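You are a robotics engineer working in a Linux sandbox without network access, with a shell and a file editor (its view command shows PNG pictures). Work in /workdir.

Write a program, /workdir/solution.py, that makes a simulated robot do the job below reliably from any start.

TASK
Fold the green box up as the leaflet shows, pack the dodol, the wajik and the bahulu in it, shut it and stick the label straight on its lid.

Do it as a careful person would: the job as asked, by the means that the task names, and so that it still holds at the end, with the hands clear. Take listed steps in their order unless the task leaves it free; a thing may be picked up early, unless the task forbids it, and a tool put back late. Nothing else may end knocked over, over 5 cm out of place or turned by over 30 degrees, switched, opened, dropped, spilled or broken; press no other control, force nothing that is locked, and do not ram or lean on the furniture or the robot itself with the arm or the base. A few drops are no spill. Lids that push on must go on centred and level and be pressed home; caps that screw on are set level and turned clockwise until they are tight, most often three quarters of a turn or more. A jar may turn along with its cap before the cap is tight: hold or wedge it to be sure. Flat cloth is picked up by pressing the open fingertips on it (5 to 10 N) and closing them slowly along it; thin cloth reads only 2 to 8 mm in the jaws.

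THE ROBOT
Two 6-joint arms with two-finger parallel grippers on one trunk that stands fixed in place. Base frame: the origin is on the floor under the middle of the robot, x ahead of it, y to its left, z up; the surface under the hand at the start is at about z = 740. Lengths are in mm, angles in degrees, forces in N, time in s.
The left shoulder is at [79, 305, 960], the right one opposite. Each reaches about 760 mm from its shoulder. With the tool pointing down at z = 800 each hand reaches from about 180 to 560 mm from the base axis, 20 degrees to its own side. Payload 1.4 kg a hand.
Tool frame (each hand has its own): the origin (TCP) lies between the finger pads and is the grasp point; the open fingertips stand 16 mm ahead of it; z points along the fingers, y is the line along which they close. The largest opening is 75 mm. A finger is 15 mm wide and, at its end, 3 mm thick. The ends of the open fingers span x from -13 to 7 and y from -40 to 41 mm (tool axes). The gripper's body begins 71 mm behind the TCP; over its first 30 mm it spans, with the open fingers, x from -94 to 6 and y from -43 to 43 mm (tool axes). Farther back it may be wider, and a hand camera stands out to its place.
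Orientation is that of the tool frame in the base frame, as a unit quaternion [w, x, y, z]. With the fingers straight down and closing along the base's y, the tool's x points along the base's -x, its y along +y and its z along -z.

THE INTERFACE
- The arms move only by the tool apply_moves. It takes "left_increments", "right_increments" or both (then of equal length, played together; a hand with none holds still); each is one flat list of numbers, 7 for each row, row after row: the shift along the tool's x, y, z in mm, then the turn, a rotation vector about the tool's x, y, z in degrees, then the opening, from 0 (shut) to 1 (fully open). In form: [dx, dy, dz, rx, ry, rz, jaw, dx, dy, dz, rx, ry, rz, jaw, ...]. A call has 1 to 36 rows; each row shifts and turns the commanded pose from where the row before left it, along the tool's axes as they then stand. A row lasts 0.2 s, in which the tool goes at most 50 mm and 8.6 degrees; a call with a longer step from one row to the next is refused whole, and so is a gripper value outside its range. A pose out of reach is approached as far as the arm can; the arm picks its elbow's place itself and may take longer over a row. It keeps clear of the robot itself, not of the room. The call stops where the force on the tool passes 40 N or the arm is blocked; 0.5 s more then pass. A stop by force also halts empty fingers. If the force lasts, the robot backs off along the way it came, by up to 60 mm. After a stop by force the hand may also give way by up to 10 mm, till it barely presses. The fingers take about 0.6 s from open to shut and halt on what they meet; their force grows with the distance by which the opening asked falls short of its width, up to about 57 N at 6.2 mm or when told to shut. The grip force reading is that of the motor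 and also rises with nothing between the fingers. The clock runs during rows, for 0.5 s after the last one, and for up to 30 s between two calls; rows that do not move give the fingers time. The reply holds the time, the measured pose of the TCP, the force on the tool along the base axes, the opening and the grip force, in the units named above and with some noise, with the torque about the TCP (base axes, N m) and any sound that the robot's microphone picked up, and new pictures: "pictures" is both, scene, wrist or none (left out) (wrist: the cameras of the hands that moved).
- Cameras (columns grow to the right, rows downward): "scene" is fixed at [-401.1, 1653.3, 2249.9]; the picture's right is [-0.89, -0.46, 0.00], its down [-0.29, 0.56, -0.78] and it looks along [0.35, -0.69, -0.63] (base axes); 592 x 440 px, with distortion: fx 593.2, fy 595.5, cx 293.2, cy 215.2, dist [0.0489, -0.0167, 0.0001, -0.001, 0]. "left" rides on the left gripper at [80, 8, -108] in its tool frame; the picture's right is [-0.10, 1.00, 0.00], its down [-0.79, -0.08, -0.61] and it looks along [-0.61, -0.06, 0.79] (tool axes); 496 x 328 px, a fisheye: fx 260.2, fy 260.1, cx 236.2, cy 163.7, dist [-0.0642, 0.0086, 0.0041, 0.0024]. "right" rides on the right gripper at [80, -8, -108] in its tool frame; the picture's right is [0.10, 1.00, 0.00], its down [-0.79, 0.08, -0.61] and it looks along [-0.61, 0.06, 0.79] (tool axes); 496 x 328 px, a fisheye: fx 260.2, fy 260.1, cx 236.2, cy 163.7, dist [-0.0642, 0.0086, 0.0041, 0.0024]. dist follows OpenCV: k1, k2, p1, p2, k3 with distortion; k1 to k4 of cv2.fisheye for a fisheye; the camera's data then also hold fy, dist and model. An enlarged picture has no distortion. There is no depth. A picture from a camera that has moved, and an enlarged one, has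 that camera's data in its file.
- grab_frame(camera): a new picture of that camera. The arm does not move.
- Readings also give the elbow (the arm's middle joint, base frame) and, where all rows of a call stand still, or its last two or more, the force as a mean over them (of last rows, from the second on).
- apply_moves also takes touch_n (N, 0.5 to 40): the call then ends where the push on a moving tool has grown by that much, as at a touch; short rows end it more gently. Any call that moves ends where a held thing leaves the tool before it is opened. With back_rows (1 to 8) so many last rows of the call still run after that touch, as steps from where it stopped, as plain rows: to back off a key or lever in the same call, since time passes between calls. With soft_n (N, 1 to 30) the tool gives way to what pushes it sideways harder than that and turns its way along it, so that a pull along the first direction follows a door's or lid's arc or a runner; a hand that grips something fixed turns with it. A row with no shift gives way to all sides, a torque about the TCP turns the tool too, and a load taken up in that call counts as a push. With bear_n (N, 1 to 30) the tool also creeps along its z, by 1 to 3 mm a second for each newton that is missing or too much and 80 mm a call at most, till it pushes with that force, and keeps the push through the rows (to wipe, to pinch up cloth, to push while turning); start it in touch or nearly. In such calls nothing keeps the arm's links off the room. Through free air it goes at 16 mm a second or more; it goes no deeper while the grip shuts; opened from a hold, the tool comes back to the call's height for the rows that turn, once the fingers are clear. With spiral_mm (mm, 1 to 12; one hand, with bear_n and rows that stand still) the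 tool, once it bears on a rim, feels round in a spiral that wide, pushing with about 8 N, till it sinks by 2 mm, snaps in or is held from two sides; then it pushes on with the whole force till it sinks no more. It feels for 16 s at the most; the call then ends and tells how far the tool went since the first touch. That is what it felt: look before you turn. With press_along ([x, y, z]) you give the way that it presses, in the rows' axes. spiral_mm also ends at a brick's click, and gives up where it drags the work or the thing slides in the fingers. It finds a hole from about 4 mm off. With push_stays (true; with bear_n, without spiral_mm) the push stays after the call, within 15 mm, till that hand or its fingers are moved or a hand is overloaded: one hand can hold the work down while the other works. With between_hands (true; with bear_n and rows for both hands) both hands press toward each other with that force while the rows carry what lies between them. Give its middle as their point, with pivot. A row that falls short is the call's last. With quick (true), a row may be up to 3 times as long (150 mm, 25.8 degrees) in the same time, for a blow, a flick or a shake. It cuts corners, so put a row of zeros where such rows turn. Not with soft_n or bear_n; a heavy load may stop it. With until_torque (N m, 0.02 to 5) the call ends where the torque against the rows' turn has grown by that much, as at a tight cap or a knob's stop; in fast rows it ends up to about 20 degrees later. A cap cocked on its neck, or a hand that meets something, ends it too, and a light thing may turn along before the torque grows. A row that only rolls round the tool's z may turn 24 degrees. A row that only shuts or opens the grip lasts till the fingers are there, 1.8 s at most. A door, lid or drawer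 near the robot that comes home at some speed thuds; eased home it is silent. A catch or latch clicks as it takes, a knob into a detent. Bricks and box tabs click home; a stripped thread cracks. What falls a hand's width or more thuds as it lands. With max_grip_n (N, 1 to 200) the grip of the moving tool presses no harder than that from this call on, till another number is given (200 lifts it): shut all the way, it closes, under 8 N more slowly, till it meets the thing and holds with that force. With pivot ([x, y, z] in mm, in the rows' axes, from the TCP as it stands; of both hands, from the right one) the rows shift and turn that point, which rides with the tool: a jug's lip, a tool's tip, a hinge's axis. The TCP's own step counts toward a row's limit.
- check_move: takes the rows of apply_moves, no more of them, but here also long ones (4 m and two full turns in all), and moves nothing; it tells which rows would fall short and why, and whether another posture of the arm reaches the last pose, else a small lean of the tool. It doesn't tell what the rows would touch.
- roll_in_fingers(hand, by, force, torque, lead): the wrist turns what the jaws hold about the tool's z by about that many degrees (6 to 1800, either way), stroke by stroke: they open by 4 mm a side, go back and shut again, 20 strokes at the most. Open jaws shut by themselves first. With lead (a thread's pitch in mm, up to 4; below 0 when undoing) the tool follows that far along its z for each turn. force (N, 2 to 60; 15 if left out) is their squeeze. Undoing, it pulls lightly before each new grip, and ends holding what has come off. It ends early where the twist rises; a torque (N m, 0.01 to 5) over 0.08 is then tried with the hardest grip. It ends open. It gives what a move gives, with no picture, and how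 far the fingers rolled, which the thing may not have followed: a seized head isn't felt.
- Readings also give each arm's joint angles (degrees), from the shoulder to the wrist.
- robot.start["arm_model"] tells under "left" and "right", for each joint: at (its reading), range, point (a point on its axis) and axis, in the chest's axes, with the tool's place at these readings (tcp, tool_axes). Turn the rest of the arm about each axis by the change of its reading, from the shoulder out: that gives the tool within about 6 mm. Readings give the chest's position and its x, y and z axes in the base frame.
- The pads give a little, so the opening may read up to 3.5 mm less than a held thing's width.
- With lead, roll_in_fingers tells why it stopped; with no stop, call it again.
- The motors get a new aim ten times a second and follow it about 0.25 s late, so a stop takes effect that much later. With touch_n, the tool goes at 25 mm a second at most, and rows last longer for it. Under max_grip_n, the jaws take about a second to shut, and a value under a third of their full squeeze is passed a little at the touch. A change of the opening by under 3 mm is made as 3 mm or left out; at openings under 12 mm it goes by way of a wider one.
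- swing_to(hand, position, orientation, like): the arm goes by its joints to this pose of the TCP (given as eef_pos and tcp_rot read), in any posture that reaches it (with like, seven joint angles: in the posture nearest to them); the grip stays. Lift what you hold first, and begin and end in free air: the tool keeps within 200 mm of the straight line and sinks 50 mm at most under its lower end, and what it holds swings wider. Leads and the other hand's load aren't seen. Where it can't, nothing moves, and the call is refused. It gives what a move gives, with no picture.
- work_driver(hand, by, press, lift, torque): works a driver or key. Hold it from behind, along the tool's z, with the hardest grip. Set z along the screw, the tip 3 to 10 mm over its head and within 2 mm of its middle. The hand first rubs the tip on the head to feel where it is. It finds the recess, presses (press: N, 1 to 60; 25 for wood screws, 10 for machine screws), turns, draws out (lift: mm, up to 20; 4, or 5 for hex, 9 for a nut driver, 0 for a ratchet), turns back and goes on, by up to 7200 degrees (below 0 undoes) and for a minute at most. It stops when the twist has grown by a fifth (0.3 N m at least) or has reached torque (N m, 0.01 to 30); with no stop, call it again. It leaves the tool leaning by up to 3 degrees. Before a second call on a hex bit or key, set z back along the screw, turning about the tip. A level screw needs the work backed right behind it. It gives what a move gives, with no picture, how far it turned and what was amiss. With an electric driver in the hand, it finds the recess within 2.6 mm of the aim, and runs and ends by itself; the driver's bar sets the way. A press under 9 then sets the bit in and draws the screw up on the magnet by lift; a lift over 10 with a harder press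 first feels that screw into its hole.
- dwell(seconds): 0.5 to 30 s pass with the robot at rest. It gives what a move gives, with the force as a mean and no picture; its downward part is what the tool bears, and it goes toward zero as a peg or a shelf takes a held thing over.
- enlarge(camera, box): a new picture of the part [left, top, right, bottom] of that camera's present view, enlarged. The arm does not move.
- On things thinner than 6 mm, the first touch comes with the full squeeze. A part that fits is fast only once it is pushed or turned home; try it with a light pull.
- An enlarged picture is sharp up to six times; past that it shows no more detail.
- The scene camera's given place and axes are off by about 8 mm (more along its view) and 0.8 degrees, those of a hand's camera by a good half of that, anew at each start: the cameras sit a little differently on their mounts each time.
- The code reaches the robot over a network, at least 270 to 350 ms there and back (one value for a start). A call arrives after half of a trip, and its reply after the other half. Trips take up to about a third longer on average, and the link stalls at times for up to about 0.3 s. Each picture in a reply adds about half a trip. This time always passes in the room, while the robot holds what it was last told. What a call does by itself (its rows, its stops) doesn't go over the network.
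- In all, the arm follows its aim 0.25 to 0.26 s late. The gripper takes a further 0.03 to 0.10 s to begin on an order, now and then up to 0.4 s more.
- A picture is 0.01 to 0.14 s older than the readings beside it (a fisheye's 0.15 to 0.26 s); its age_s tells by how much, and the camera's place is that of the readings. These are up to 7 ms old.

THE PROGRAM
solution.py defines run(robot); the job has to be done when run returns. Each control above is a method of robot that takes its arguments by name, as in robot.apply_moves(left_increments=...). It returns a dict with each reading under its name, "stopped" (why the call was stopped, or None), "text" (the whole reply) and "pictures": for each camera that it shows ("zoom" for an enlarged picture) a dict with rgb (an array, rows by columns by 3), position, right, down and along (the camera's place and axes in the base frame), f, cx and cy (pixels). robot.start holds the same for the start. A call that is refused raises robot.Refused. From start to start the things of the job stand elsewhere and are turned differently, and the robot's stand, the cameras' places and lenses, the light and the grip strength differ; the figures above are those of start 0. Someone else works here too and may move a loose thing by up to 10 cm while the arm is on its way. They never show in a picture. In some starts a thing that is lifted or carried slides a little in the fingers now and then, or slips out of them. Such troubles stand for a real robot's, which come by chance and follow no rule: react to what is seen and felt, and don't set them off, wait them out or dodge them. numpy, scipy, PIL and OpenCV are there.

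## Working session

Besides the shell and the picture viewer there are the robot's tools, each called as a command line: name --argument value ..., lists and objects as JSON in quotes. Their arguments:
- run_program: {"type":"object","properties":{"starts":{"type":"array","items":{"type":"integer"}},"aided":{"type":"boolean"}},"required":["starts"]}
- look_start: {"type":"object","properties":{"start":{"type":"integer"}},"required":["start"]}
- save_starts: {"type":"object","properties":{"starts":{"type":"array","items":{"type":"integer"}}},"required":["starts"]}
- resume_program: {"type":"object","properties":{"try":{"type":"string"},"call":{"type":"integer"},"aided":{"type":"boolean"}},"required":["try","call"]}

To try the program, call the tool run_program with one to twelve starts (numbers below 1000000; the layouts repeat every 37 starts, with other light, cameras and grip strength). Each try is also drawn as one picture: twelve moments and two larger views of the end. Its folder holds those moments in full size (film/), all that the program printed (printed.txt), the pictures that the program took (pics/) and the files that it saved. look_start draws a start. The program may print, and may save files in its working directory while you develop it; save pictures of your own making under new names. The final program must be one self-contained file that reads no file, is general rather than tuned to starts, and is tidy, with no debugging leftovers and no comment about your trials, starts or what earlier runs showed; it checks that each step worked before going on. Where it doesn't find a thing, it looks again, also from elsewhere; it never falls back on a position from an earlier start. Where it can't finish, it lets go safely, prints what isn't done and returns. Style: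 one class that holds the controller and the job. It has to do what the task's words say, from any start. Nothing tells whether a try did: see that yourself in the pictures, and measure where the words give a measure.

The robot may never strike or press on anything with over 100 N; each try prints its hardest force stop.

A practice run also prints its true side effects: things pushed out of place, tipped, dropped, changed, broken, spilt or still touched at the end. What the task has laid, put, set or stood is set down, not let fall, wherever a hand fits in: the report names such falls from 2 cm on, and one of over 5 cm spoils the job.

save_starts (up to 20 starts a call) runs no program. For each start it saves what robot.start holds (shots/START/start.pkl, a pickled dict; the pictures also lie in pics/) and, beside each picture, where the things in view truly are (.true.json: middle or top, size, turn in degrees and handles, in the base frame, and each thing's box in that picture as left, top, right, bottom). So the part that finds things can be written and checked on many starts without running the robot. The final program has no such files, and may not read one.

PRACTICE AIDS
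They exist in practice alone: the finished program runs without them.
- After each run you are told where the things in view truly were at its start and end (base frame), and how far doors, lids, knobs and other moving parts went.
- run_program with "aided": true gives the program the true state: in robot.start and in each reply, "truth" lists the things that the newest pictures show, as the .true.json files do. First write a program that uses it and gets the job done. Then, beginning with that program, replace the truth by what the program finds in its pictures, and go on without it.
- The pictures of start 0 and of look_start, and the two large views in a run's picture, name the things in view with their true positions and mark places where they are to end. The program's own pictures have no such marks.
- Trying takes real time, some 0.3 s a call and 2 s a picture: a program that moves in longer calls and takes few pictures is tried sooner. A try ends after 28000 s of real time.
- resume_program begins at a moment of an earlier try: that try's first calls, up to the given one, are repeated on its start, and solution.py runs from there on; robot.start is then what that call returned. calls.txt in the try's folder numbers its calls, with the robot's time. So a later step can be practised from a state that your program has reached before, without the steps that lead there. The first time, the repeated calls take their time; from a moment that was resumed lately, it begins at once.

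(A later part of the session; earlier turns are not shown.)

```bash
cd /workdir; cat src/40_fold.py
```

```text
    # ---------------------------------------------------------------- folding

    @staticmethod
    def set_by(rest, angle, seconds=0):
        """Where a crease rests after it has been held at an angle."""
        slack = YIELD * np.exp(-seconds / CREEP)
        return min(rest, SET_SHARE * (angle + slack)) if angle < -slack else max(rest, SET_SHARE * (angle - slack))

    def moment(self, name, angle, rest=None):
        """The moment (N mm) that holds a crease at an angle."""
        return (LID_CREASE if name == "lid" else CREASE) * self.panels[name].length * (angle - self.set_by(self.angles[name] if rest is None else rest, angle))

    def flap_angle(self, name):
        return self.angles[name] + (self.angles[name.replace("inner", "top")] if "inner" in name else 0)

    @staticmethod
    def flap_at(name, angle):
        """The crease angles that turn a flap. An inner wall turns about two creases."""
        top = angle ** 3 / 180 ** 2 / 2
        return {name: angle - top, name.replace("inner", "top"): top} if "inner" in name else {name: angle}

    def ears(self, name):
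        return [child for child, panel in self.panels.items() if panel.parent == name and "ear" in child]

    def kin(self, name):
        """The panels that fingers may touch when they take a flap."""
        return [name, self.panels[name].parent, *(ear for ear in self.ears(name) if self.angles[ear] < 20)]

    def lever_step(self, name, top):
        """One finger presses on a flat flap's crease, the other takes its edge, and the hand tips it up."""
        panel, (length, spots) = self.panels[name], FLAPS[name]
        spot, flip, lean = choices(spots, (1, -1), (0, 8, -8))
        crease, x = panel.hinge + panel.axis * spot[:, None] + Z * HALF_CARD, panel.axis * flip[:, None]
        turns = aimed(-Z * cos(lean[:, None]) + x * sin(lean[:, None]), x)
        outward = np.sign(turns[:, :, 1] @ panel.way)
        rest = max(self.flap_angle(name), 0)
        depth = length * sin(rest)

        def on(angle, along, up=0, jaw=None, share=1.0, **more):
            heel = along * (np.exp(1j * np.radians(angle)) if along > 0 else 1)
            span = length * np.exp(1j * np.radians(angle)) - heel
            jaw = jaw or np.sqrt(abs(span) ** 2 - depth ** 2)
            tilt = np.degrees(np.angle(span) - np.arcsin(depth / abs(span))) - 3
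            at = np.c_[-6.3 * np.sign(lean), -outward * jaw / 2, 0 * lean]
            goal = placed(spin(panel.axis, tilt) @ turns, crease + panel.way * heel.real + Z * (heel.imag + up), at)
            return to(goal, jaw=jaw, at=at * (1, share, 1), angles={name: angle}, **more)

        start, share = length * cos(rest) + 6.5 - OPEN, self.random.uniform(0.5, 0.75)
        lift = [on(rest + top * t, min(start + 2.5, -3) * (1 - t)) for t in np.linspace(0, 1, 7)[1:]]
        step = self.step(
            "lever " + name, self.lever, abs(lean) / 1.5, self.kin(name),
            above=[on(rest, start, 50, OPEN)], near=[on(rest, start, 9, OPEN)],
            press=[on(rest, start, 0, OPEN, 0.2, force=-3 * Z, rows=2), to(rows=2),
                   on(rest, start, 0, OPEN, share, force=-LEVER_PRESS * Z, rows=2), on(rest, start + 2.5, share=share, rows=4)],
            lift=lift, leave=[on(rest + top, -6, 0, OPEN, force=0 * Z, rows=2), on(rest + top / 2, -8, 8, OPEN), on(rest + 8, start, 60, OPEN)])
        step.phases["lift"] = [dict(way, jaw=0) for way in [dict(step.phases["press"][-1], rows=2), *lift]]
        step.seconds = 8
        step.after, step.disturbs = {name: self.set_by(rest, rest + top, step.seconds)}, self.ears(name)
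        return step

    def lever(self, job):
        self.begin(job)
        self.play(job, "near")
        self.settle(job.hand)
        self.play(job, "press", max_grip_n=200)
        self.play(job, "lift", max_grip_n=self.random.uniform(9, 12.5))
        self.wait(job.step.seconds)
        self.play(job, "leave", max_grip_n=200)

    def pinch_ways(self, name, spots, leans, angle=90.0, depth=30.0, held=False):
        """Waypoints that close a hand on a raised flap and stand it at an angle; the grip on it; the costs."""
        panel, rest = self.panels[name], self.flap_angle(name)
        length = FLAPS[name][0]
        spot, flip, lean = choices(spots, (1, -1), leans)
        x = panel.axis * flip[:, None]
        turns = aimed(-panel.way * cos(lean[:, None]) + x * sin(lean[:, None]), x)
        outward = -np.sign(turns[:, 2, 1])
        frame = self.folded(self.flap_at(name, angle))[name]

        def at_edge(a, deep, jaw, clear=0, **more):
            edge = carry(self.folded(self.flap_at(name, a))[name], panel.hinge + panel.way * length + panel.axis * spot[:, None])
            at = np.c_[-6.3 * np.sign(lean), outward * (jaw / 2 - clear), 0 * lean]
            goal = placed(frame[:3, :3] @ turns, edge - frame[:3, :3] @ panel.way * deep, at)
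            low = 2 - goal[:, 2, 3] + abs(goal[:, 2, 1]) * jaw / 2 + abs(goal[:, 2, 0]) * 6.3
            return to(goal @ shift(np.outer(np.maximum(low, 0) / goal[:, 2, 2].clip(max=-0.3), Z)), jaw=jaw,
                      angles=self.flap_at(name, a), **more)

        if rest < angle - 22:
            depth = min(depth, length * sin(rest))
            stages = np.linspace(rest, angle, 2 + int((angle - rest) / 11))
            spans = depth / np.tan(np.radians(stages + 90 - angle))
            wide = min(spans[0] + 28, OPEN)
            ways = [at_edge(rest, deep, wide, 12) for deep in (-22, depth)]
            ways += [at_edge(a, depth, np.clip(span + 4, 14, wide - 8), -1.5, force=-PINCH_PRESS * Z, rows=2) for a, span in zip(stages, spans)]
        else:
            slant = depth * np.tan(np.radians(min(rest - angle, 55)))
            ways = [at_edge(rest, deep, 36 + abs(slant), 18 + max(slant, 0)) for deep in (-22, depth)]
        ways += [to(rows=2), at_edge(angle, depth, 0, rows=3), to(force=-PINCH_PRESS * Z * (not held), rows=2)]
        return ways, inv(frame) @ ways[-2]["goal"], abs(lean) / 5 + abs(angle - 90) / 8

    def pinch(self, job):
        h, thick = job.hand, 5 + 8 * ("outer" in job.step.title)
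        self.play(job, "pinch", max_grip_n=200)
        for _ in range(2):
            if self.width(h) > thick:
                self.await_jaws(h)
            if self.width(h) > thick:
                self.move({h: to(jaw=self.width(h) + 8, rows=3)})
                self.settle(h, times=1)
                self.move({h: to(jaw=0, rows=5)})
        if not 0.8 < self.width(h) < thick + 3:
            raise Snag("the flap is not in the fingers")
        planned = self.arms[job.hand].goal
        off = self.where(job.hand)[:3, 3] - planned[:3, 3]
        job.place, job.slip = shift(off * (1, 1, 0)) @ job.place, shift(planned[2, :3] * off[2])

    def letting_go(self, name, grip, angles):
        frame = self.folded(angles)[name]
        along = frame[:3, :3] @ self.panels[name].way
        return [to(frame @ grip, jaw=0, angles=angles, force=0 * Z), to(jaw=34, rows=2), to(shift(along * 55) @ frame @ grip)]

    def fold_step(self, name, peak, seconds, angle):
        """A hand pinches a raised flap and bends it over, against the table."""
        ways, grip, costs = self.pinch_ways(name, FLAPS[name][1], (0, 15, -15, 30, -30, 42, -42), angle)
        rest = self.set_by(self.flap_angle(name), peak - 15 * ("inner" in name), seconds)

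        def at(a):
            angles = self.flap_at(name, a)
            frame = self.folded(angles)[name]
            moment = self.moment(name, angles[name]) * (a > rest)
            hinge = carry(inv(grip), self.panels[name].hinge + self.panels[name].axis * (grip[:, :3, 3] @ self.panels[name].axis)[:, None, None])
            lever = (inv(frame @ grip)[:, :3, :3] @ self.panels[name].way) * -moment / PINCH_PRESS
            return to(frame @ grip, jaw=0, angles=angles, force=-PINCH_PRESS * Z, at=hinge[:, 0] + lever)

        loose = max(min(angle, rest + 35), rest)
        step = self.step(
            f"fold {name} from {angle} to {peak}", self.fold, costs, self.kin(name), above=ways[:1], pinch=ways[1:],
            over=[at(a) for a in np.linspace(angle, peak, 2 + int((peak - angle) / 14))[1:]],
            back=[at(a) for a in np.linspace(peak, loose, 2 + int((peak - loose) / 20))[1:]],
            leave=self.letting_go(name, grip, self.flap_at(name, loose)))
        step.seconds, step.after = seconds, self.flap_at(name, rest)
        step.disturbs = self.ears(name)
        return step

    def fold(self, job):
        self.begin(job)
        self.pinch(job)
        self.play(job, "over")
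        if job.step.seconds:
            self.settle(job.hand, times=1, within=4)
            self.wait(job.step.seconds)
        self.play(job, "back")
        self.play(job, "leave")

    def handles(self):
        """Grips on the standing flaps, by which the box can be slid."""
        steps, flat = [], self.angles["back"] < 70
        for name, cost in (("front", 0), *((h + " inner", 12 * flat) for h in HANDS), ("tuck", 24)):
            rest = self.flap_angle(name)
            if rest < 13 or self.folded()[self.panels[name].line[-2 - ("inner" in name)]][2, 2] < cos(12):
                continue
            extras = {56: 0, 64: 0, 76: 20, 88: 30} if rest < 30 or cost else {90: 0, 70: 0} if rest < 70 else {90: 0}
            for angle, extra in extras.items():
                ways, grip, costs = self.pinch_ways(name, FLAPS[name][1], (0, 17, -17, 32, -32), angle)
                steps.append(self.step("slide by " + name, self.slide, costs + cost + extra + 14 * (rest < 30), self.kin(name),
                                       above=ways[:1], pinch=ways[1:], leave=self.letting_go(name, grip, self.flap_at(name, angle))))
                steps[-1].after = self.flap_at(name, self.set_by(rest, angle, 6))
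                if 32 < self.angles["back"] < 66:
                    steps[-1].after["back"] = min(self.angles["back"], 45)
                steps[-1].disturbs = ["back"] if 32 < self.angles["back"] < 86 else []
        return steps + [self.wall_handle(side) for side in HANDS if self.flap_angle(side + " inner") > 170]

    def wall_handle(self, side, press=PINCH_PRESS):
        y, flip, lean = choices((0, -14, -28), (1, -1), (0, 17, -17, 32, -32))
        x = Y * flip[:, None]
        goals = pose(aimed(-Z * cos(lean[:, None]) + x * sin(lean[:, None]), x), np.c_[0 * y - 95 * SIDE[side], y, 0 * y + 42])
        return self.step(f"slide by {side} outer", self.slide, abs(lean) / 5 + abs(y) / 12, self.side_wall(side),
                         above=[to(shift(0, 0, 48) @ goals, jaw=36)],
                         pinch=[to(goals, force=-press * Z * (press > PINCH_PRESS)), to(rows=2), to(jaw=0, rows=3), to(force=-press * Z, rows=2)],
                         leave=[to(force=0 * Z), to(jaw=34, rows=2), to(shift(0, 0, 55) @ goals)])

    def steadied(self, step, side):
        """Has the other hand hold the box by the far side wall during a step, if that wall stands."""
        if self.flap_angle(OTHER[side] + " inner") > 165:
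            step.holders, step.hold = self.wall_handle(OTHER[side], PINCH_HOLD), PINCH_HOLD
        return step

    def side_wall(self, side):
        return [name for name in self.panels if side in name and "wing" not in name]

    def against(self, name, angles, turns, points):
        """Poses in which shut fingers lie against the outer face of a panel, and how far they had to give way."""
        panel, frame = self.panels[name], self.folded(angles)[name]
        goals = pose(turns, carry(frame, points))
        balls, radii = carry(inv(frame) @ goals, self.fingers[:, :3]), self.fingers[:, 3]
        inside = (balls[..., :2] @ panel.normals.T < panel.limits + radii[:, None]).all(-1)
        depth = np.where(inside, balls[..., 2] + radii, 0).max(-1)
        goals = shift(-frame[:3, 2] * depth[:, None]) @ goals
        goals[:, 2, 3] = np.maximum(goals[:, 2, 3], 8)
        return goals, depth

    def push_step(self, name, peak, seconds):
        """Shut fingers push a standing flap over, while the other hand holds the box."""
        panel, rest = self.panels[name], self.angles[name]
        if "ear" in name:
            radius, spots = 40, (82 * np.sign(panel.outline[0, 1]) * panel.axis[1],)
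        else:
            radius, spots = FLAPS[name][0] - 16, FLAPS[name][1]
        turns, tilts = uprights((14, 28, 40, 50))
        k, spot, follow = choices(range(len(turns)), spots, (0, 0.4, 0.8) if "ear" in name else (0,))
        axis = self.folded()[name][:3, :3] @ panel.axis
        points = (panel.hinge + panel.way * radius + panel.axis * spot[:, None]) * (1, 1, 0)
        after = self.set_by(rest, peak, seconds)
        depths = []

        def at(a, clear=0, up=0, share=None):
            along = (panel.parent == "back" and share is None and not clear) * (90 - self.angles["back"] if name == "lid" else 6 * cos(a))
            angles = {name: a, "back": self.angles["back"] + along}
            goals, depth = self.against(name, angles, spin(axis, follow * (a - peak)) @ turns[k], points)
            normal = self.folded(angles)[name][:3, 2]
            depths.append(depth)
            force = self.moment(name, a) if share is None else self.moment(name, peak) * share
            return to(shift(-unit(normal * (1, 1, 0.01)) * clear) @ goals @ shift(0, 0, -up), jaw=0, angles=angles, force=normal * force / radius)

        start, angles = [at(rest, 18, 55), at(rest, 14)], np.linspace(rest, peak, 10)
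        over = [at(a) for a in angles]
        step = self.step(
            "push " + name, self.push, tilts[k] / 5 + np.max(depths, 0) / 3, (name,), True, above=start[:1],
            over=start[1:] + over,
            leave=[at(after + (peak - after) * t, share=t) for t in (0.66, 0.33, 0)] + [at(after - 4, 8, share=0), at(after - 4, 8, 65, 0)])
        step.holds, step.after = dict(over=seconds), {name: after}
        step.disturbs = [panel.parent, name.split()[0] + " wing"] if "ear" in name else ()
        return step

    def back_step(self, meet):
        """Shut fingers push the back wall over from behind. Until they meet it at an angle, the hand brushes the lid along."""
        panel, rest, peak = self.panels["back"], self.angles["back"], 144
        turns, tilts = uprights((14, 26, 38))
        k, spot = choices(range(len(turns)), (0, 32, -32, 60, -60, 80, -80))
        points = panel.hinge * Y + 48 * Y + X * spot[:, None]
        after, meet = self.set_by(rest, peak, WALL_TIME), max(meet, rest)

        def at(a, share):
            angles = {"back": a, "lid": max(self.angles["lid"], 4) + max(a - 115, 0) / 6}
            force = self.folded(angles)["back"][:3, 2] * self.moment("back", peak) * share / 30
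            return to(self.against("back", angles, turns[k], points)[0], jaw=0, angles=angles, force=force)

        first = at(meet, 0)["goal"]
        balls, radii = self.hand_balls("left", first, 0), self.radii[:len(self.hand)]
        behind = np.minimum(balls[..., 2] / np.tan(np.radians(rest - 3)), 168 * cos(rest - 3) + 58 * max(cos(rest - 3 + self.angles["tuck"]), 0))
< truncated lines 252-253 >
... force=0 * Z)
        step = self.step(
            "push back", self.push, tilts[k] / 8 + abs(spot) / 30, ("back", "lid"), True, above=[above],
            over=[to(clear)] + [at(a, (a - 55) / (peak - 55)) for a in np.linspace(meet, peak, 5)],
            leave=[at(a, (a - after) / (peak - after)) for a in np.linspace(peak, meet, 3)[1:]]
            + [to(clear, force=0 * Z, angles={}), dict(above, angles={})])
        step.holds, step.after, step.disturbs = dict(over=WALL_TIME), {"back": after}, ["lid", *self.ears("back")]
        step.hold = 18.0
        for slabs in step.slabs:
            slabs.update({name: (frame, low - 11 * X, high + 11 * X) for name, (frame, low, high) in slabs.items() if "wing" in name})
        return step

    def push(self, job):
        self.begin(job)
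        self.hold(job)
        self.bend(job)

    def linked(self, name, grip, angles, rests, press=0.0):
        """A waypoint for a hand that holds a panel and bends the parallel creases that lead to it."""
        frames, axis = self.folded(angles), self.panels[name].axis
        rests.update({k: self.set_by(rest, angles[k]) for k, rest in rests.items()})
        hinges = np.array([carry(frames[k], self.panels[k].hinge) for k in rests])
        moments = np.array([self.moment(k, angles[k], rest) for k, rest in rests.items()])
        levers, goal = np.cross(axis, hinges[-1] - hinges), frames[name] @ grip
        force = np.linalg.solve(levers.T @ levers + 150 * np.eye(3), levers.T @ (moments - moments[-1]) - 150 * press * Z)
        point = hinges[-1] + np.cross(force, axis) * moments[-1] / max(force @ force, 4) + axis * (goal[:, :3, 3] @ axis)[:, None]
        return to(goal, jaw=0, angles=angles, force=force, at=carry(inv(goal), point[:, None])[:, 0])

    def lift_step(self, slope, peak, last):
        """A hand takes the tuck and draws lid and back wall up by it, like one taut strut.

        It first gives the lid's crease a little set, without which the lid's weight would pull the standing wall back.
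        """
        back, lid = self.angles["back"], self.angles["lid"]
        slope = max(slope, back + lid + self.angles["tuck"] - 10)
        ways, grip, costs = self.pinch_ways("tuck", (0, 28, -28, 52, -52), (0, 14, -14, 28, -28, 40, -40), slope - back - lid, 34, True)

        def at(a, pull, bow=0):
            angles = {"back": a, "lid": lid + bow + (a - back) / 11 * (pull > 1)}
            angles["tuck"] = np.interp(a + 0.6 * bow, (back, back + 45, peak), (slope, slope + 14, last)) - a - angles["lid"]
            frame = self.folded(angles)["lid"][:3, :3]
            force = (0, pull, bow / 20) if bow else (0, pull * min(a / 60, 1), self.moment("back", a) / 200 * (pull > 1) + 0.2)
            return to(self.folded(angles)["tuck"] @ grip, jaw=0, angles=angles, force=frame @ force)

        rest = self.set_by(back, peak)
        bowed = [at(back, -5, LID_BOW * t) for t in (0.25, 0.5, 0.75, 1) if back < 13]
        leave = [at(a, 1) for a in np.linspace(peak, rest + 8, 4)[1:]]
        step = self.step("lift the lid", self.bend_by_pinch, costs, ("tuck",), True, above=ways[:1], pinch=ways[1:],
                         bow=bowed, over=[at(a, 2.5) for a in np.linspace(back, peak, 10)[2:]],
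                         leave=leave + self.letting_go("tuck", grip, leave[-1]["angles"]))
        step.holds, step.after, step.disturbs = dict(bow=2, over=0) if bowed else dict(over=0), {"back": rest - 12}, ["lid", "tuck", *self.ears("back")]
        return step

    def bend_by_pinch(self, job):
        self.begin(job)
        self.hold(job)
        self.pinch(job)
        self.bend(job)

    def raise_step(self, side, slope):
        """A hand pinches an inner wall and stands its outer wall up."""
        name, outer = side + " inner", side + " outer"
        ways, grip, costs = self.pinch_ways(name, (0, 22, -22), (0, 15, -15, 28, -28, 40, -40))
        fold = self.flap_angle(name)

        def at(a, top):
            return {outer: a, **self.flap_at(name, top - a)}

        rests = {k: self.angles[k] for k in (outer, name)}
        over = [self.linked(name, grip, at(92 * t, 90 + (slope - 90) * t), rests, PINCH_PRESS) for t in np.linspace(0, 1, 8)[1:]]
        rest = self.set_by(0, 92, 4)
        step = self.step(
            "raise " + side, self.bend_by_pinch, costs + (120 - slope) / 3, (name,), True, above=ways[:1], pinch=ways[1:],
            over=over, leave=self.letting_go(name, grip, at(rest + 4, min(rest + fold, slope))))
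        step.holds, step.after = dict(over=4), {outer: rest}
        return self.steadied(step, side)

    def roll_step(self, side, lag=None):
        """One finger rolls the inner wall in and the other backs the outer wall. The hand leans along
        the wall so far that its palm then bears on the wall's top and presses the tabs home."""
        name, outer = side + " inner", side + " outer"
        panel, fold, start = self.panels[name], self.flap_angle(name), self.angles[outer]
        lean, tilt = choices((44, 48, 52), (25, 15) if fold < 85 else (32, 26))
        turns = aimed(-Z * cos(lean[:, None]) + Y * sin(lean[:, None]), -Y)
        spot = Y * (RIDGE_SPOT - turns @ PALM * Y)

        def at(a, bent, radius, jaw, share, push=0, clear=0, up=0, finger=name, **more):
            angles = {outer: a, **self.flap_at(name, bent)}
            frame = self.folded(angles)[finger]
            point = carry(frame, self.panels[finger].hinge * X + panel.way * radius + spot)
            tip = np.array([6.3, SIDE[side] * (jaw / 2 if finger == outer else -jaw / 2 - 2.7 * (a + bent < 170)), 0])
            goal = placed(spin(panel.axis, -tilt * share) @ turns, point + panel.way * clear + Z * up, tip)
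            return to(goal, jaw=jaw, angles=angles, at=tip, force=frame[:3, 2] * push, **more)

        def palm(up, jaw, down=0, **more):
            goal = placed(turns, panel.way * 95 + RIDGE_SPOT * Y + Z * (WALL + 5 + up), PALM)
            return to(goal, jaw=jaw, angles={outer: 90, **self.flap_at(name, 180), "front": 90}, at=PALM,
                      force=0.3 * Y * max(down - 10, 0) - Z * down, **more)

        if fold < 85:
            above = at(start, fold, 31, 66, 1, clear=14, up=45)
            over = [at(start, fold, 31, 66, 1, clear=14), at((start + 84) / 2, fold + 6, 32, 66, 1, 0.6),
                    at(85, max(fold + 12, 58), 35, 66, 1, 1), at(89, max(fold + 16, 74), 39, 66, 1, 1.5), at(90, 92, 43, 62, 1, 1.5)]
        else:
            above = at(start, fold, 49, OPEN, 1, clear=22, up=45, finger=outer)
            over = [at(a, fold, 49, OPEN, 1, push, clear, finger=outer) for a, push, clear in ((start, 0, 22), (start, 1, 0), (72, 1, 0), (88, 1, 0))]
        down = [at(90, bent, radius, jaw, share, push, rows=3)
                for bent, radius, jaw, share, push in ((106, 46, 54, 1, 1.5), (120, 50, 50, 0.5, 2), (135, 54, 45, 0.2, 3), (144, 57, 41, 0, 4))
                if bent > min(fold, 110)]
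        step = self.step(
            "roll " + side, self.roll, (lean - 44) / 2 + (tilt.max() - tilt) / 3, self.side_wall(side), True,
            above=[above], over=over, down=down + [to(rows=2)],
            squeeze=[at(90, 154, 54, 31, 0, 3, rows=2), at(90, 165, 50, 20, 0, 3, rows=2), palm(5, 0, 2, rows=5)],
            press=[palm(2, LOOSE, 2, rows=4), palm(0, LOOSE, 8, rows=2), palm(0, LOOSE, RIDGE_PRESS, rows=4)],
            leave=[palm(0, LOOSE, rows=4), palm(4, 30, rows=2), palm(80, 30)])
        step.palm, step.lag, step.disturbs = palm, lag, ["front", "back", side + " front ear", side + " back ear"]
        step.home = {outer: 90, side + " top": 80, name: 100, **dict.fromkeys(step.disturbs[2:], 90)}
        step.after, *step.mishaps = ({outer: a, side + " top": top, name: bent}
                                     for a, top, bent in ((51, 35, 72), (51, 10, 68), (85, 45, 87), (90, 81, 99)))
        return self.steadied(step, side)

    def roll(self, job):
        h, palm = job.hand, job.step.palm
        self.begin(job)
        self.hold(job)
        self.clicks = 0
        for phase in ("over", "down", "squeeze"):
            self.play(job, phase, max_grip_n=200)
        for _ in range(6):
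            if self.width(h) > 9.5:
                wider = max(self.width(h) + 7, 18)
                self.play(job, [palm(0, wider, 3, rows=3), palm(0, wider, 11, rows=3), palm(0, 0, 8, rows=6)])
        if 7 < self.width(h) < 14:
            self.press_tabs(job)
        if self.clicks:
            self.angles.update(job.step.home, front=88, back=88)
            self.unsure = {name: doubt for name, doubt in self.unsure.items() if name not in job.step.home}
            job.step.after = job.step.mishaps = {}
        self.play(job, "leave")
        self.end(job)

    def press_tabs(self, job):
        """Presses the wall's top down till the tabs stand on the floor and its crease has set. The fingers then close just
        so far that the tabs are over their slots, since a squeeze would bind them, and the palm presses till they click."""
        h, palm, share = job.hand, job.step.palm, 1.0

        def press(jaw, *waits):
            nonlocal share
            for seconds in waits:
                with suppress(Snag):
                    seconds or self.clicks or self.play(job, [palm(0, jaw, SHOVE * share, lag=SHOVE_LAG * share)], quick=True)
                for _ in range(3 * bool(seconds and not self.clicks)):
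                    with suppress(Snag):
                        self.play(job, [palm(0, jaw, RIDGE_PRESS * share, lag=LONGEST_LAG * share, rows=4)])
                        self.wait(seconds)
                        break
                    share = max(share - 0.08, 0.76)

        for attempt in range(9):
            jaw, light = SNUG + (0, -0.3, 0.3)[attempt % 3], (13, 9, 16)[attempt % 3]
            self.play(job, [palm(0, LOOSE, 6, rows=5)])
            press(LOOSE, *((10, 0, 6, 0, 6) if attempt % 4 == 0 else (3,)))
            self.clicks or self.play(job, [palm(0, LOOSE, light, rows=4), palm(0, jaw, light, rows=10)])
            if self.reply[h + "_gripper_force"] < 12 and self.width(h) < SNUG + 0.8:
                press(jaw, 6, 0, 5, 0, 3)
            if self.clicks or (attempt > 3 and self.width(h) > LOOSE + 2):
                return

    def flap_steps(self, name, enough, peak=0, seconds=0):
        """The steps, each with its rank, that bring a flap nearer to standing."""
        angle = self.flap_angle(name)
        if angle > enough:
            return []
        if angle < 13:
            return [(rank, self.lever_step, name, top) for rank, top in ((2, 48), (4, 38), (12, 28))]
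        if angle < 38:
            return [(rank, self.fold_step, name, top, seconds * (top == peak), start)
                    for rank, start, top in ((0, 56, peak), (0.5, 56, 95), (2, 66, peak), (2.5, 66, 100), (9, 84, 95))]
        return [(0, self.fold_step, name, peak, seconds, start) for start in (90, 72)] + [(1, self.push_step, name, peak, seconds)]

    def side_steps(self, side):
        """The steps, each with its rank, that bring a side wall on once its ears are in."""
        if self.angles[side + " outer"] > 40:
            return [(0, self.roll_step, side, LONGEST_LAG + 8), (10, self.roll_step, side)] * int(self.flap_angle(side + " inner") < 170)
        return self.flap_steps(side + " inner", 35, 112) or [(0, self.raise_step, side, slope) for slope in (120, 100)]

    def folding_steps(self):
        """The steps that can come next, each with its rank. There are none once the tray stands."""
        a, steps = self.angles, []
        flat = [side for side in HANDS if a[side + " outer"] < 20]
        if a["back"] < 13:
            steps = [step for name in ("left inner", "right inner", "tuck") for step in self.flap_steps(name, 13)]
            steps += self.flap_steps("front", 78, 142, WALL_TIME)
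        if len(flat) == 2:
            if not steps and a["back"] < 32:
                steps = [(0, self.lift_step, 56, 120, 116), (1, self.lift_step, 56, 113, 104), (3, self.lift_step, 64, 113, 104)]
            if not steps and a["back"] < 74 and max(a[ear] for ear in self.ears("back")) < 25:
                steps = [(0, self.back_step, 104), (3, self.back_step, 117)]
            if not steps and max(a[ear] for ear in self.ears("front")) < 25:
                steps = self.flap_steps("front", 76, 142, WALL_TIME)
        ears = [[f"{side} {end} ear" for end in ("back", "front") if a[f"{side} {end} ear"] < 57] for side in flat]
        steps = steps or [(rank, self.push_step, names[0], peak, 10) for names in ears if names for rank, peak in ((0, 126), (1, 112))]
        begun = [side for side in HANDS if 35 < self.flap_angle(side + " inner") < 170 and side not in flat]
        if not steps and begun and a["back"] < 72 and a["lid"] < 8 and self.failures.get("push lid", 0) < 2:
            steps = [(0, self.push_step, "lid", 30, 6)] + [(10, *step[1:]) for step in self.side_steps(begun[0])]
        steps = steps or [step for side in begun or HANDS for step in self.side_steps(side)]
        return [(rank, make(*args)) for rank, make, *args in steps]

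    def advance(self, steps, move=False):
        """Does the best of some steps that can be done. Where there is no good one, or if told to, it moves the box.

        Tells whether a step ran to its end.
        """
        ranked = sorted(((rank + 3 * self.failures.get(step.title, 0), step) for rank, step in steps), key=lambda s: s[0])

        def first(steps):
            return next(filter(None, (self.arrange(step, self.box) for step in steps if not move)), None)

        safe = self.box_room(self.box[None])[0, -2:].min() > -20
        job = (safe and first(step for rank, step in ranked if rank < 10) or self.shift_for([step for rank, step in steps if rank < 10])
               or first(step for rank, step in ranked))
        if not job:
            self.slack, self.margins = min(self.slack + 4, 32), {title: margin // 2 for title, margin in self.margins.items()}
            raise Snag("no step can be done with the box where it is")
        before, ended = dict(self.angles), not hasattr(job, "way")
        try:
            job.step.run(job)
        except Snag as snag:
            self.recover(snag)
            ended = False
            if "out of reach" in str(snag):
                self.margins[job.step.title] = self.margins.get(job.step.title, 0) + 6
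        self.inspect(job.hand, job.step.after, job.step.disturbs, job.step.mishaps)
        if hasattr(job, "way"):
            self.failures = {}
        elif all(abs(self.angles[name] - before[name]) < 3 for name in job.step.after):
            self.failures[job.step.title] = self.failures.get(job.step.title, 0) + 1
        if not hasattr(job, "way"):
            self.slack = 0
        return ended

    def fold_tray(self):
        steps = self.folding_steps()
        if steps:
            self.advance(steps)
        return not steps
```

```bash
cd /workdir; cat src/25_things.py; sed -n 1,149p src/10_arm.py; cat ex/x2.py
```

```text
    # ---------------------------------------------------------------- seeing the other things

    def footprints(self, view, mask):
        """For each whole blob of a mask, the rectangle (pose, sides) on which it stands if it is as high as a sweet."""
        eye, whole = self.eye(view), cv2.erode(view.free, np.ones((5, 5), np.uint8), borderValue=0)
        for blob in cv2.findContours(mask, cv2.RETR_EXTERNAL, cv2.CHAIN_APPROX_NONE)[0]:
            ways = rays(view.camera, blob[:, 0]) @ eye[:3, :3].T
            if len(blob) < 50 or ways[:, 2].max() > -0.12 or whole[blob[:, 0, 1], blob[:, 0, 0]].mean() < 0.95:
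                continue
            area, cut = cv2.intersectConvexConvex(*(
                cv2.convexHull(np.float32(eye[:2, 3] + ways[:, :2] / ways[:, 2:] * (TABLE + z - eye[2, 3]))) for z in (0, SWEET[2])))
            if area > 500:
                middle, sides, yaw = cv2.minAreaRect(cut)
                yield planar(*middle, yaw + 90 * (sides[0] > sides[1])), np.sort(sides)

    def wrappers(self, view):
        """For each sweet, the pixels that have the colour of its wrapper."""
        red, green, blue = np.moveaxis(view.rgb / self.arms[view.hand].white, -1, 0)
        warm, hue = (red - blue > 0.26 * red + 0.02) & (red > green), (green - blue) / np.maximum(red - blue, 1e-3)
        return {name: warm & (hue > low) & (hue < high) for name, (low, high) in SWEETS.items()}

    def notice(self, view):
        """Notes the sweets that a view shows whole. Returns their poses."""
        found = {}
        for name, mask in self.wrappers(view).items():
            mask = cv2.morphologyEx(np.uint8(mask) * view.free, cv2.MORPH_OPEN, np.ones((2, 2), np.uint8))
            options = []
            for place, sides in self.footprints(view, cv2.morphologyEx(mask, cv2.MORPH_CLOSE, np.ones((7, 7), np.uint8))):
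                far = norm(place[:3, 3] - self.eye(view)[:3, 3])
                off = abs(sides - SWEET[:2]).max() / (4.2 + 0.012 * far + 15 * self.in_tray(place))
                if off < 1 and far < 700 and self.table_edge < place[0, 3] < self.table_edge + 620:
                    options.append((off, far, place))
            if options:
                _, far, found[name] = min(options, key=lambda option: option[0])
                old_far, old = self.things.get(name, (999, np.eye(4)))
                if far < max(old_far, 330) or norm(old[:3, 3] - found[name][:3, 3]) > 0.04 * far:
                    self.note(name, found[name], far)
        return found

    def spot_label(self, view, middle, reach, on_lid=False):
        """The pose of the light label within reach of a point: on the dark lid, or standing out from the dark feeder."""
        red, eye = view.rgb[..., 0] / np.percentile(view.rgb[..., 0], 90), self.eye(view)
        light = np.where(view.free & (on_lid | (view.green < 0.2 * view.light + 3)), red, np.nan)

        def shades(places, points):
            frames = inv(eye) @ planar(*places.T, middle[2])
            return sample(light, project(view.camera, carry(frames, np.c_[points, 0 * points[:, 0]])))

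        def share(hits, values):
            return hits.sum(1) / (hits.shape[1] - 0.5 * np.isnan(values).sum(1))

        def match(places):
            paper, ground = shades(places, np.transpose(choices((-21, 0, 21), (-5, 10, 22, 33)))), shades(places, dark)
            around = shades(places, beyond)
            hidden = (carry(inv(planar(*places.T)), eye[:3, 3])[:, :2] - (0, 44)) @ np.sign(np.fix((beyond - (0, 44)) / 70)).T > 50
            below = eye[0, 3] + (carry(planar(*places.T), np.c_[beyond, 0 * beyond[:, 0]])[..., 0] - eye[0, 3]) * (eye[2, 3] - TABLE) / (eye[2, 3] - middle[2])
            around = np.where(hidden | (below < max(self.table_edge, PLATE[1][0] + 25) + 10) | on_lid, np.nan, around)
            return share(paper > 0.6, paper) * share(ground < 0.55, ground) ** 2 * (1 - (around < 0.45).sum(1) / 6).clip(0)

        dark = np.transpose(choices((-46, -40, 40, 46), (2, 22, 44)))
        dark = np.vstack([dark, -dark] if on_lid else [dark, np.transpose(choices((-44, -15, 15, 44), (52, 70, 86)))])
        beyond = np.array([(x, y) for x in (-76, 76) for y in (5, 30, 58, 85)] + [(x, y) for x in (-44, -14, 14, 44) for y in (-56, 118)])
        places = np.stack(choices(*(np.arange(-reach, reach, 10.0) + v for v in middle[:2]), [0]), -1)
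        places = places[(places[:, 0] > self.table_edge + 40) & (norm(places[:, :2] - eye[:2, 3]) < 1.8 * (eye[2, 3] - middle[2]))]
        ring = np.c_[cos(np.arange(0, 360, 30)), sin(np.arange(0, 360, 30))]
        places = places[((shades(places, 20 * ring) > 0.6).sum(1) > 6) & ((shades(places, 56 * ring) < 0.55).sum(1) > 3)]
        if not len(places):
            return None
        places = (places[:, None] + np.outer(np.arange(0, 360, 15), Z)).reshape(-1, 3)
        places = places[np.argsort(-match(places))[:8]]
        rim = np.array([(1, -1), (1, 1), (-1, 1), (-1, -1), (1, -1)]) * LABEL / 2
        points, ways = dotted(rim if on_lid else np.maximum(rim[:4], (-99, -6)), 5)
        for size in (6, 4, 3, 2, 1, 0.6, 0.4):
            places = np.vstack([places, np.repeat(places, 60, 0) + self.random.normal(0, size, (60 * len(places), 3))])
            inner, outer = (shades(places, points + ways[:, ::-1] * (d, -d)) for d in (-min(size, 1) - 0.6, size + 0.8))
            places = places[np.argsort(-np.nan_to_num(inner - outer).mean(1) - match(places) * min(size / 2, 1))[:8]]
        return planar(*places[0], middle[2]) if match(places[:1])[0] > 0.75 else None

    def seek_label(self):
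        """Finds the label on its feeder and looks at it from close by."""
        for attempt in range(20):
            place = self.things.get("label", (0, None))[1]
            if place is not None and attempt % 5 < 4:
                view = self.view_of("right", place, np.r_[LABEL + 30, 0], (190, 260))
            else:
                place = planar(self.table_edge + self.random.uniform(80, 380), self.random.uniform(-480, -200), 0)
                view = self.view_of("right", place, np.array([200, 200, 0]), (340, 430))
            if view and self.note_label(view) < 300 and norm(six(inv(place) @ self.things["label"][1]) * (3, 3, 3, 1, 1, 1)) < 9:
                return
        raise Snag("the label can't be found")

    def note_label(self, view):
        """Notes the label and its feeder if a view shows them. Returns how far from the camera they are."""
        place = self.spot_label(view, (self.table_edge + 300, -350, TABLE + FEEDER[2]), 330)
        if place is None:
            return 999
        self.note("label", place)
        self.note("feeder", place @ shift(0, 40, -FEEDER[2]))
        return norm(place[:3, 3] - self.eye(view)[:3, 3])

    def in_tray(self, place):
        return self.angles["left outer"] > 60 and (abs(carry(inv(self.box), place[:3, 3])[:2]) < (80, 40)).all()

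    def note(self, name, place, far=999):
        """Keeps a thing's pose, and from how far it was seen. A sweet may be in the box; with no pose it is in the hand."""
        for known in (self.things, self.obstacles, self.packed):
            known.pop(name, None)
        if place is None:
            return
        if name in SWEETS and self.in_tray(place):
            self.packed[name] = shift(0, 0, 2 * HALF_CARD) @ inv(self.box) @ place
        else:
            self.things[name] = far, place
            self.obstacles[name] = block(place, {"feeder": FEEDER + 4, "label": np.r_[LABEL, 1]}.get(name, SWEET))

    def view_of(self, h, place, size, far):
        """Takes a hand's camera to where it sees a block whole, as nearly from above as it can."""
        goals, ways = self.vantages(h, place[:3, 3], far, 1500, 42, 0.38)
        corners = carry(inv(self.box) @ place, np.transpose(choices((-0.6, 0, 0.6), (-0.6, 0, 0.6), (0, 1))) * size)
        eyes = goals @ self.arms[h].mount
        ways += 400 * (1 - unit(eyes[:, :3, 3] - place[:3, 3])[:, 2]) + self.random.uniform(0, 40, len(ways))
        near, poses = np.argsort(ways)[:70], list(self.folded().values())
        unseen = np.array([1 - self.in_sight(h, goals[k], corners, poses).mean() for k in near])
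        for k in near[np.argsort(ways[near] + 1500 * unseen)[:4]]:
            with suppress(Snag):
                self.reach(h, goals[k], OPEN)
                return self.shoot(h)
        return None

    def view_inside(self):
        """A view of the inside of the tray. The box's place is taken anew from it."""
        view = self.view_of("left", self.box @ shift(0, 0, 21), np.array([130, 76, 0]), (215, 290))
        if view and self.look("left", view):
            view.found = self.notice(view)
        return view

    def seek(self, name):
        """Looks at a sweet from close by. If it isn't there, looks in the box and all over the table."""
        spots = [(x, y) for y in (320, 120, 480, -100) for x in (self.table_edge + 130, self.table_edge + 340)]
        for attempt in range(24):
            if name in self.things and attempt % 3 < 2:
                place = self.things[name][1]
                view = self.view_of("left" if place[1, 3] > -60 else "right", place, SWEET, (210, 290))
            elif self.angles["left outer"] > 60 and attempt % 6 in (0, 2):
                view = self.view_inside()
            else:
                spots.append(spots.pop(0))
                view = self.view_of("left", planar(*spots[-1], 0), np.array([200, 200, 0]), (340, 430))
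            if view and name in view.found and norm(self.eye(view)[:3, 3] - view.found[name][:3, 3]) < 380:
                return self.note(name, view.found[name], 300)
        raise Snag(f"the {name} can't be found")

    def find_table_edge(self, views):
        """The x of the table's near edge: where most views show the plain top ending, on the way to the robot."""
        floor = carry(self.box, np.c_[self.panels["floor"].outline, np.zeros(4)])
        xs, votes = np.arange(min(floor[:, 0].min(), 330) + 50, 90, -2), 0
        for view in views:
            eye = self.eye(view)
            past_plate = (xs + np.outer((PLATE[0][2] - TABLE, PLATE[1][2] - TABLE), eye[0, 3] - xs) / (eye[2, 3] - TABLE)).min(0)
            local = carry(inv(eye), np.stack(np.meshgrid(xs, np.arange(-400.0, 400, 8), [TABLE]), -1)[:, :, 0])
            pixels = project(view.camera, local).astype(np.float32)
            rgb, free = (cv2.remap(image, pixels[..., 0], pixels[..., 1], cv2.INTER_LINEAR)
                         for image in (view.rgb / self.arms[view.hand].white, view.free))
            free = (free > 0) & (unit(local)[..., 2] > 0.55) & (past_plate > PLATE[1][0] + 18)
            steps = norm(cv2.blur(rgb[:, 3:] - rgb[:, :-3], (1, 3)))
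            plain = (free & (rgb.min(-1) > np.maximum(0.8 * rgb.max(-1), 0.4)))[:, :-3] & (steps < 0.07)
            run = np.lib.stride_tricks.sliding_window_view(plain[:, :-4], 10, 1).all(-1)
            coloured = rgb.min(-1) < 0.65 * rgb.max(-1) - 0.03
            votes = votes + (run & (steps[:, 12:-1] > 0.12) & (free & ~coloured)[:, 16:]).sum(0)
        votes = np.convolve(votes, np.ones(5), "same")
        edge = xs[13 + votes.argmax()]
        return edge if votes.max() > 130 else min(edge, xs[0] - 50, PLATE[1][0] + 15)

    def __init__(self, robot):
        self.robot = robot
        self.reply = robot.start
        self.arms = {h: self.read_arm(h) for h in HANDS}
        self.build_blank()
        self.build_gripper()
        self.angles = dict.fromkeys(self.panels, 0.0)
        self.unsure = dict.fromkeys(list(self.panels)[1:], 0.2)
        self.box_places = []
        self.touched = True
        self.looks = []
        self.obstacles = {}
        self.things = {}
        self.packed = {}
        self.label_hold = None
        self.failures = {}
        self.margins = {}
        self.vetoes = []
        self.slack = 0
        self.clicks = 0
        self.table_edge = 0.0
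        self.random = np.random.default_rng(0)
        for h in HANDS:
            self.resync(h)

    # ---------------------------------------------------------------- kinematics

    def read_arm(self, h):
        model = self.robot.start["arm_model"][h]
        used = [0, 1, 3, 4, 5, 6]
        chest = np.array(self.robot.start["chest position"]).round(-1)
        a = SimpleNamespace(at=np.array(model["at"])[used], range=np.array(model["range"])[used],
                            points=np.array(model["point"])[used] + chest,
                            axes=unit(np.array(model["axis"])[used]))
        a.tool = pose(Rotation.from_matrix(np.transpose(model["tool_axes"])).as_matrix(),
                      model["tcp"] + chest) @ shift(0, 0, TIP)
        a.cross = np.cross(np.eye(3), a.axes[:, None])
        a.wrist = a.points[5] + a.axes[5] * dot(a.points[4] - a.points[5], a.axes[5])
        a.ahead = np.cross(a.axes[1], Z) * np.sign(dot(np.cross(a.axes[1], Z), a.points[1] - a.points[0]))
        a.mount = inv(self.read_pose(h)) @ camera_pose(self.robot.start["pictures"][h])
        a.learnt, a.mean, a.weight = ARM_MEAN.copy(), ARM_MEAN.copy(), np.diag(ARM_SPREAD ** -2.0)
        a.jaw, a.load, a.white = self.reply[h + "_grip_width"], 0, None
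        a.told, a.adrift = self.read_pose(h), False
        return a

    def read_pose(self, h):
        w, x, y, z = self.reply[h + "_tcp_rot"]
        return pose(Rotation.from_quat([x, y, z, w]).as_matrix(), self.reply[h + "_eef_pos"]) @ shift(0, 0, TIP)

    @staticmethod
    def chain(a, q):
        """Fingertip poses, joint points and joint axes for rows of joint angles."""
        turn, place = np.broadcast_to(np.eye(3), q.shape[:-1] + (3, 3)), np.zeros(3)
        s, c = sin(q - a.at)[..., None, None], cos(q - a.at)[..., None, None]
        points, axes = [], []
        for i, k in enumerate(a.cross):
            axes.append(turn @ a.axes[i])
            points.append(turn @ a.points[i] + place)
            turn = turn @ (np.eye(3) + s[..., i, :, :] * k + (1 - c[..., i, :, :]) * (k @ k))
            place = points[-1] - turn @ a.points[i]
        return pose(turn, place) @ a.tool, np.stack(points, -2), np.stack(axes, -2)

    def solve(self, a, goal):
        """Joint angles for fingertip poses, and how many degrees they stay within the arm's reach."""
        def signed(u, v, axis):
            return np.degrees(np.arctan2(dot(np.cross(u, v), axis), dot(u, v) - dot(u, axis) * dot(v, axis)))

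        def flat(v, ahead=a.ahead):
            return dot(v, ahead) + 1j * v[..., 2]

        wrist = goal[..., :3, :3] @ carry(inv(a.tool), a.wrist) + goal[..., :3, 3]
        ahead = unit((wrist - a.points[0]) * (1, 1, 0))
        roll = goal[..., :3, :3] @ (a.tool[:3, :3].T @ a.axes[5])
        pitch = np.angle(flat(roll, ahead) / flat(a.axes[5]))
        upper, fore = flat(a.points[2] - a.points[1]), flat(a.points[3] - a.points[2])
        reach = (flat(wrist - a.points[0], ahead) - flat(a.points[1] - a.points[0])
                 - flat(a.wrist - a.points[3]) * np.exp(1j * pitch))
        inner = (abs(reach) ** 2 - abs(upper) ** 2 - abs(fore) ** 2) / (2 * abs(upper * fore))
        elbow = -np.arccos(np.clip(inner, -1, 1)) - np.angle(fore / upper)
        shoulder = np.angle(reach / (upper + fore * np.exp(1j * elbow)))
        sense = a.axes[1:4] @ np.cross(a.ahead, Z)
        q = np.zeros(goal.shape[:-2] + (6,)) + a.at
        q[..., 0] += signed(a.ahead, ahead, a.axes[0])
        q[..., 1:4] += np.degrees(np.stack([shoulder, elbow, pitch - shoulder - elbow], -1)) * np.sign(sense)
        q[..., 3] = wrap(q[..., 3])
        axes = self.chain(a, q)[2]
        q[..., 4] += signed(axes[..., 5, :], roll, axes[..., 4, :])
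        tool, _, axes = self.chain(a, q)
        q[..., 5] = wrap(q[..., 5] + signed(tool[..., :3, 0], goal[..., :3, 0], axes[..., 5, :]))
        spare = np.minimum(q - a.range[:, 0], a.range[:, 1] - q).min(-1)
        return q, np.minimum(np.minimum(spare, 162 - q[..., 2]), (0.89 - inner) * 150)

    def torques(self, a, q, force=None, at=None):
        """Joint torques (N m): of the arm's own weight, or of a force at a point of the hand."""
        tool, points, axes = self.chain(a, q)
        if force is not None:
            point = (tool[..., :3, :3] @ at[..., None])[..., 0] + tool[..., :3, 3]
            return dot(np.cross(point[..., None, :] - points, force[..., None, :]), axes) / 1000
        masses = ((1.2, points[..., 1:3, :].mean(-2), 1), (1.0, points[..., 2:4, :].mean(-2), 2),
                  (0.4, points[..., 4, :], 3), (1.0, carry(tool, (-40, 0, -126)), 5))
        return sum(dot(np.cross(centre[..., None, :] - points, -9.81 * mass * Z), axes) * (np.arange(6) <= link)
                   for mass, centre, link in masses) / 1000

    def lag(self, a, q, push):
        """How far beyond their place the fingertips have to be told for the soft joints to make these torques."""
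        return norm((self.chain(a, q + push * (SOFTNESS + GIVE))[0] - self.chain(a, q)[0])[..., :3, 3])

    @staticmethod
    def base(a, learnt):
        return shift(a.points[0]) @ motion(learnt[6:12]) @ shift(-a.points[0])

    def true_pose(self, a, q, learnt):
        """Where the fingertips truly are when the motors of the unloaded arm read q."""
        return self.base(a, learnt) @ self.chain(a, q + learnt[:6] + learnt[18:] * self.torques(a, q))[0]

    def motor_angles(self, h, goal):
        """The readings at which the fingertips truly are at these poses, and the reach to spare."""
        a = self.arms[h]
        true, spare = self.solve(a, inv(self.base(a, a.learnt)) @ goal)
        q = true - a.learnt[:6]
        q = q - a.learnt[18:] * self.torques(a, q)
        return q, np.minimum(spare, np.minimum(q - a.range[:, 0], a.range[:, 1] - q).min(-1))

    def joints(self, h):
        """The joint angles as read, less what the arm gives under the force that it exerts."""
        a = self.arms[h]
        return self.solve(a, self.read_pose(h))[0] - GIVE * a.push

    def where(self, h):
        """The true pose of the fingertips now."""
        return self.true_pose(self.arms[h], self.joints(h), self.arms[h].learnt)

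    def width(self, h):
        return self.reply[h + "_grip_width"]

    # ---------------------------------------------------------------- moving

    def resync(self, h):
        """Takes the hand's present pose for its aim."""
        a = self.arms[h]
        a.effort, a.push, a.sense = np.zeros(7), np.zeros(6), np.zeros(6)
        a.q, a.goal = self.joints(h), self.where(h)

    def anchor(self, h):
        """Tells a free hand an absolute pose, since a call that fell short leaves its commanded pose in doubt."""
        a, (place, turn, joints) = self.arms[h], (self.reply[h + key] for key in ("_eef_pos", "_tcp_rot", "_joint angles"))
        with suppress(self.robot.Refused):
            told = self.read_pose(h)
import glob
def _begin(s, job):
    c = vars(s).setdefault('count', {}); key = job.step.title
    if key.split()[0] in ('roll', 'raise', 'shut', 'lift', 'bend', 'push'): c[key] = c.get(key, 0) + (1 if key[:4] in 'roll shut' else .4)
    g = job.step.goals[job.index, 0]
    say(f"=== {job.step.title} by {job.hand} t={s.reply['t']} cost {job.cost:.0f} along {g[:3, 2] * 10} box {s.box_places[-1]}", 'to %s' % np.r_[job.way[-1, :2, 3], heading(job.way[-1])] if hasattr(job, 'way') else ''); Packer.begin(s, job)
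def _play(s, job, phase, **o):
    Packer.play(s, job, phase, **o); phase = phase if isinstance(phase, str) else 'f%.0f' % phase[0]['force'][2]; s.state(phase, job.hand, *([job.holder.hand] if job.holding else []))
    if re.search(SNAP, job.step.title + ':' + phase): zoom(s, s.where(job.hand)[:3, 3], job.step.title + ':' + phase)
def zoom(s, point, tag='', half=46):
    if SIM(s): return
    c = s.robot.start['pictures']['scene']; u, v = np.clip(project(c, carry(inv(camera_pose(c)), point)), 50, (540, 390))
    r = s.robot.enlarge(camera='scene', box=[int(u - half), int(v - half * .75), int(u + half), int(v + half * .75)])
    im = cv2.resize(r['pictures']['zoom']['rgb'][..., ::-1], (400, 300), interpolation=cv2.INTER_AREA); cv2.putText(im, f'{s.robot.n} {tag}', (4, 14), 0, .45, (0, 255, 255), 1); cv2.imwrite(f'z{s.robot.n:04d}.png', im)
Dev.begin, Dev.play = _begin, _play
SNAP = '^(roll|raise|bend|peel|lay|shut).*:(over|down|squeeze|leave|on|off|home|press|away)'
def _recover(s, e): say('SNAG', e); Packer.recover(s, e)
Dev.recover = _recover
def print(*a): pass
def SIM(p): return 'err' in vars(p.robot.r)
def _fit_mount(p, view):
    if not SIM(p): return Packer.fit_mount(p, view)
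    h = view.hand; a = p.arms[h]
    a.mean[12:18] = a.learnt[12:18] = p.robot.r.err[h][12:18] + p.random.normal(0, 1, 6) * np.repeat((.08, .5), 3); a.weight[12:18, 12:18] = np.diag(np.repeat((.1, .6), 3) ** -2.)
Dev.fit_mount = _fit_mount
def true_pose_of(p, name, z=TABLE):
    t = p.robot.truth[name]; return vars(p).get('offset', np.eye(4)) @ planar(*t['centre'][:2], t['yaw'], z)
def report_things(p):
    for name, (far, place) in [*p.things.items(), *((k, (0, p.box @ v)) for k, v in p.packed.items())]:
        key = {'feeder': 'label feeder'}.get(name, name)
        if key in p.robot.truth:
            d = inv(true_pose_of(p, key)) @ place; say(f'   thing {name} far {far:.0f} at {place[:2, 3]} {heading(place):.0f} off {d[:2, 3]} {wrap(2 * heading(d)) / 2:.1f}')
def start_up(p):
    p.get_bearings(); t = p.robot.truth['green box']; p.offset = p.box @ inv(planar(*t['centre'][:2], t['yaw']))
    say('edge', p.table_edge, 'offset', p.offset[:2, 3], heading(p.offset), 't', p.reply['t']); report_things(p)
def checkpoint(p, k):
    if SIM(p):
        v, p.views = p.views, []; log = p.robot.r.__dict__.pop('log', None)
        pickle.dump((p.__dict__ | dict(robot=None), p.robot.r, p.robot.n), open(f'ck{k}.pkl', 'wb')); p.views = v; p.robot.r.log = log
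    else: pickle.dump((p.__dict__ | dict(robot=None, views=[]), p.robot.start, p.robot.truth, p.robot.n), open(f'ck{k}_call{p.robot.n}.pkl', 'wb')); p.dump()
def true_place(s):
    M = true_pose_of(s, 'green box'); return np.r_[M[:2, 3], heading(M)]
def TN(n): return 'green box ' + {'front': 'front wall', 'back': 'back wall', 'tuck': 'tuck flap'}.get(n, n.replace('inner', 'inner wall').replace('outer', 'outer wall').replace('top', 'wall top').replace('wing', 'lid wing'))
def _inspect(s, h, after, *more):
    s.robot.lately = set(); ok = Packer.inspect(s, h, after, *more); off = wrap(s.box_places[-1] - true_place(s))
    fresh = [n for n in list(s.panels)[1:] if TN(n) in s.robot.lately]
    bad = {n: (round(s.angles[n]), round(s.now(n))) for n in fresh if 'top' not in n and abs(s.flap_angle(n) - s.now(n) - (s.now(n.replace('inner', 'top')) if 'inner' in n else 0)) > 9 + 5 * ('wing' in n or 'ear' in n)}
    if norm(off * (1, 1, 3)) > 12 and 'green box' in s.robot.lately: bad['place'] = off
    if bad or not ok: say('   INSPECT', ok, bad)
    if bad and CHEAT:
        s.angles.update({n: s.now(n) for n in fresh}); s.unsure = dict.fromkeys(s.unsure, 2.)
        if 'place' in bad: s.box_places.append(true_place(s)); s.adjust(); s.touched = True; s.look(h)
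    return ok
CHEAT = False
def _anchor(s, h):
    a = s.read_pose(h); t = s.reply['t']; Packer.anchor(s, h); say('   ANCHOR', h, s.arms[h].adrift, six(inv(a) @ s.read_pose(h)), s.reply['t'] - t)
Dev.anchor = _anchor
Dev.inspect = _inspect
def _persist(s, lack, one_try, tries):
    def f():
        s.k = vars(s).get('k', 0) + 1; checkpoint(s, s.k); say(f'steps {s.k} {lack}')
        if s.reply['t'] > LIMIT or s.k > STEPS or max([0, *vars(s).get('count', {}).values()]) > REPEAT: raise Over
        try: return one_try()
        except (Snag, Over): raise
        except Exception: say(traceback.format_exc()); s.errors = vars(s).get('errors', 0) + 1; raise Snag('error') if s.errors < 3 else Over
    Packer.persist(s, lack, f, tries)
Dev.persist = _persist
def stages(p):
    p.persist('fold', p.fold_tray, 75); say('TRAY DONE')
    for name in SWEETS: p.persist(name, lambda: p.pack(name), 12); report_things(p)
    try: p.persist('shut', p.shut_lid, 20)
    except (Snag, Over) as e:
        say('SHUT FAILED', repr(e)); p.count = {}
        if p.angles['lid'] < 70: raise
    p.persist('label', p.stick_label, 6); p.inspect('left', {'lid': 90}); say('ALL DONE')
def experiment(p, first=0):
    if not first: start_up(p); checkpoint(p, 0)
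    try: stages(p)
    except (Over, Snag) as e: say('END', repr(e))
    p.state('end')
LIMIT, STEPS, REPEAT = 2250, 150, 7.3
def split(s, job, phase, **o):
    ways = job.step.phases[phase]
    for k, w in enumerate(ways): job.step.phases[f'{phase}{k}'] = [w]; s.play(job, f'{phase}{k}', **o)
```

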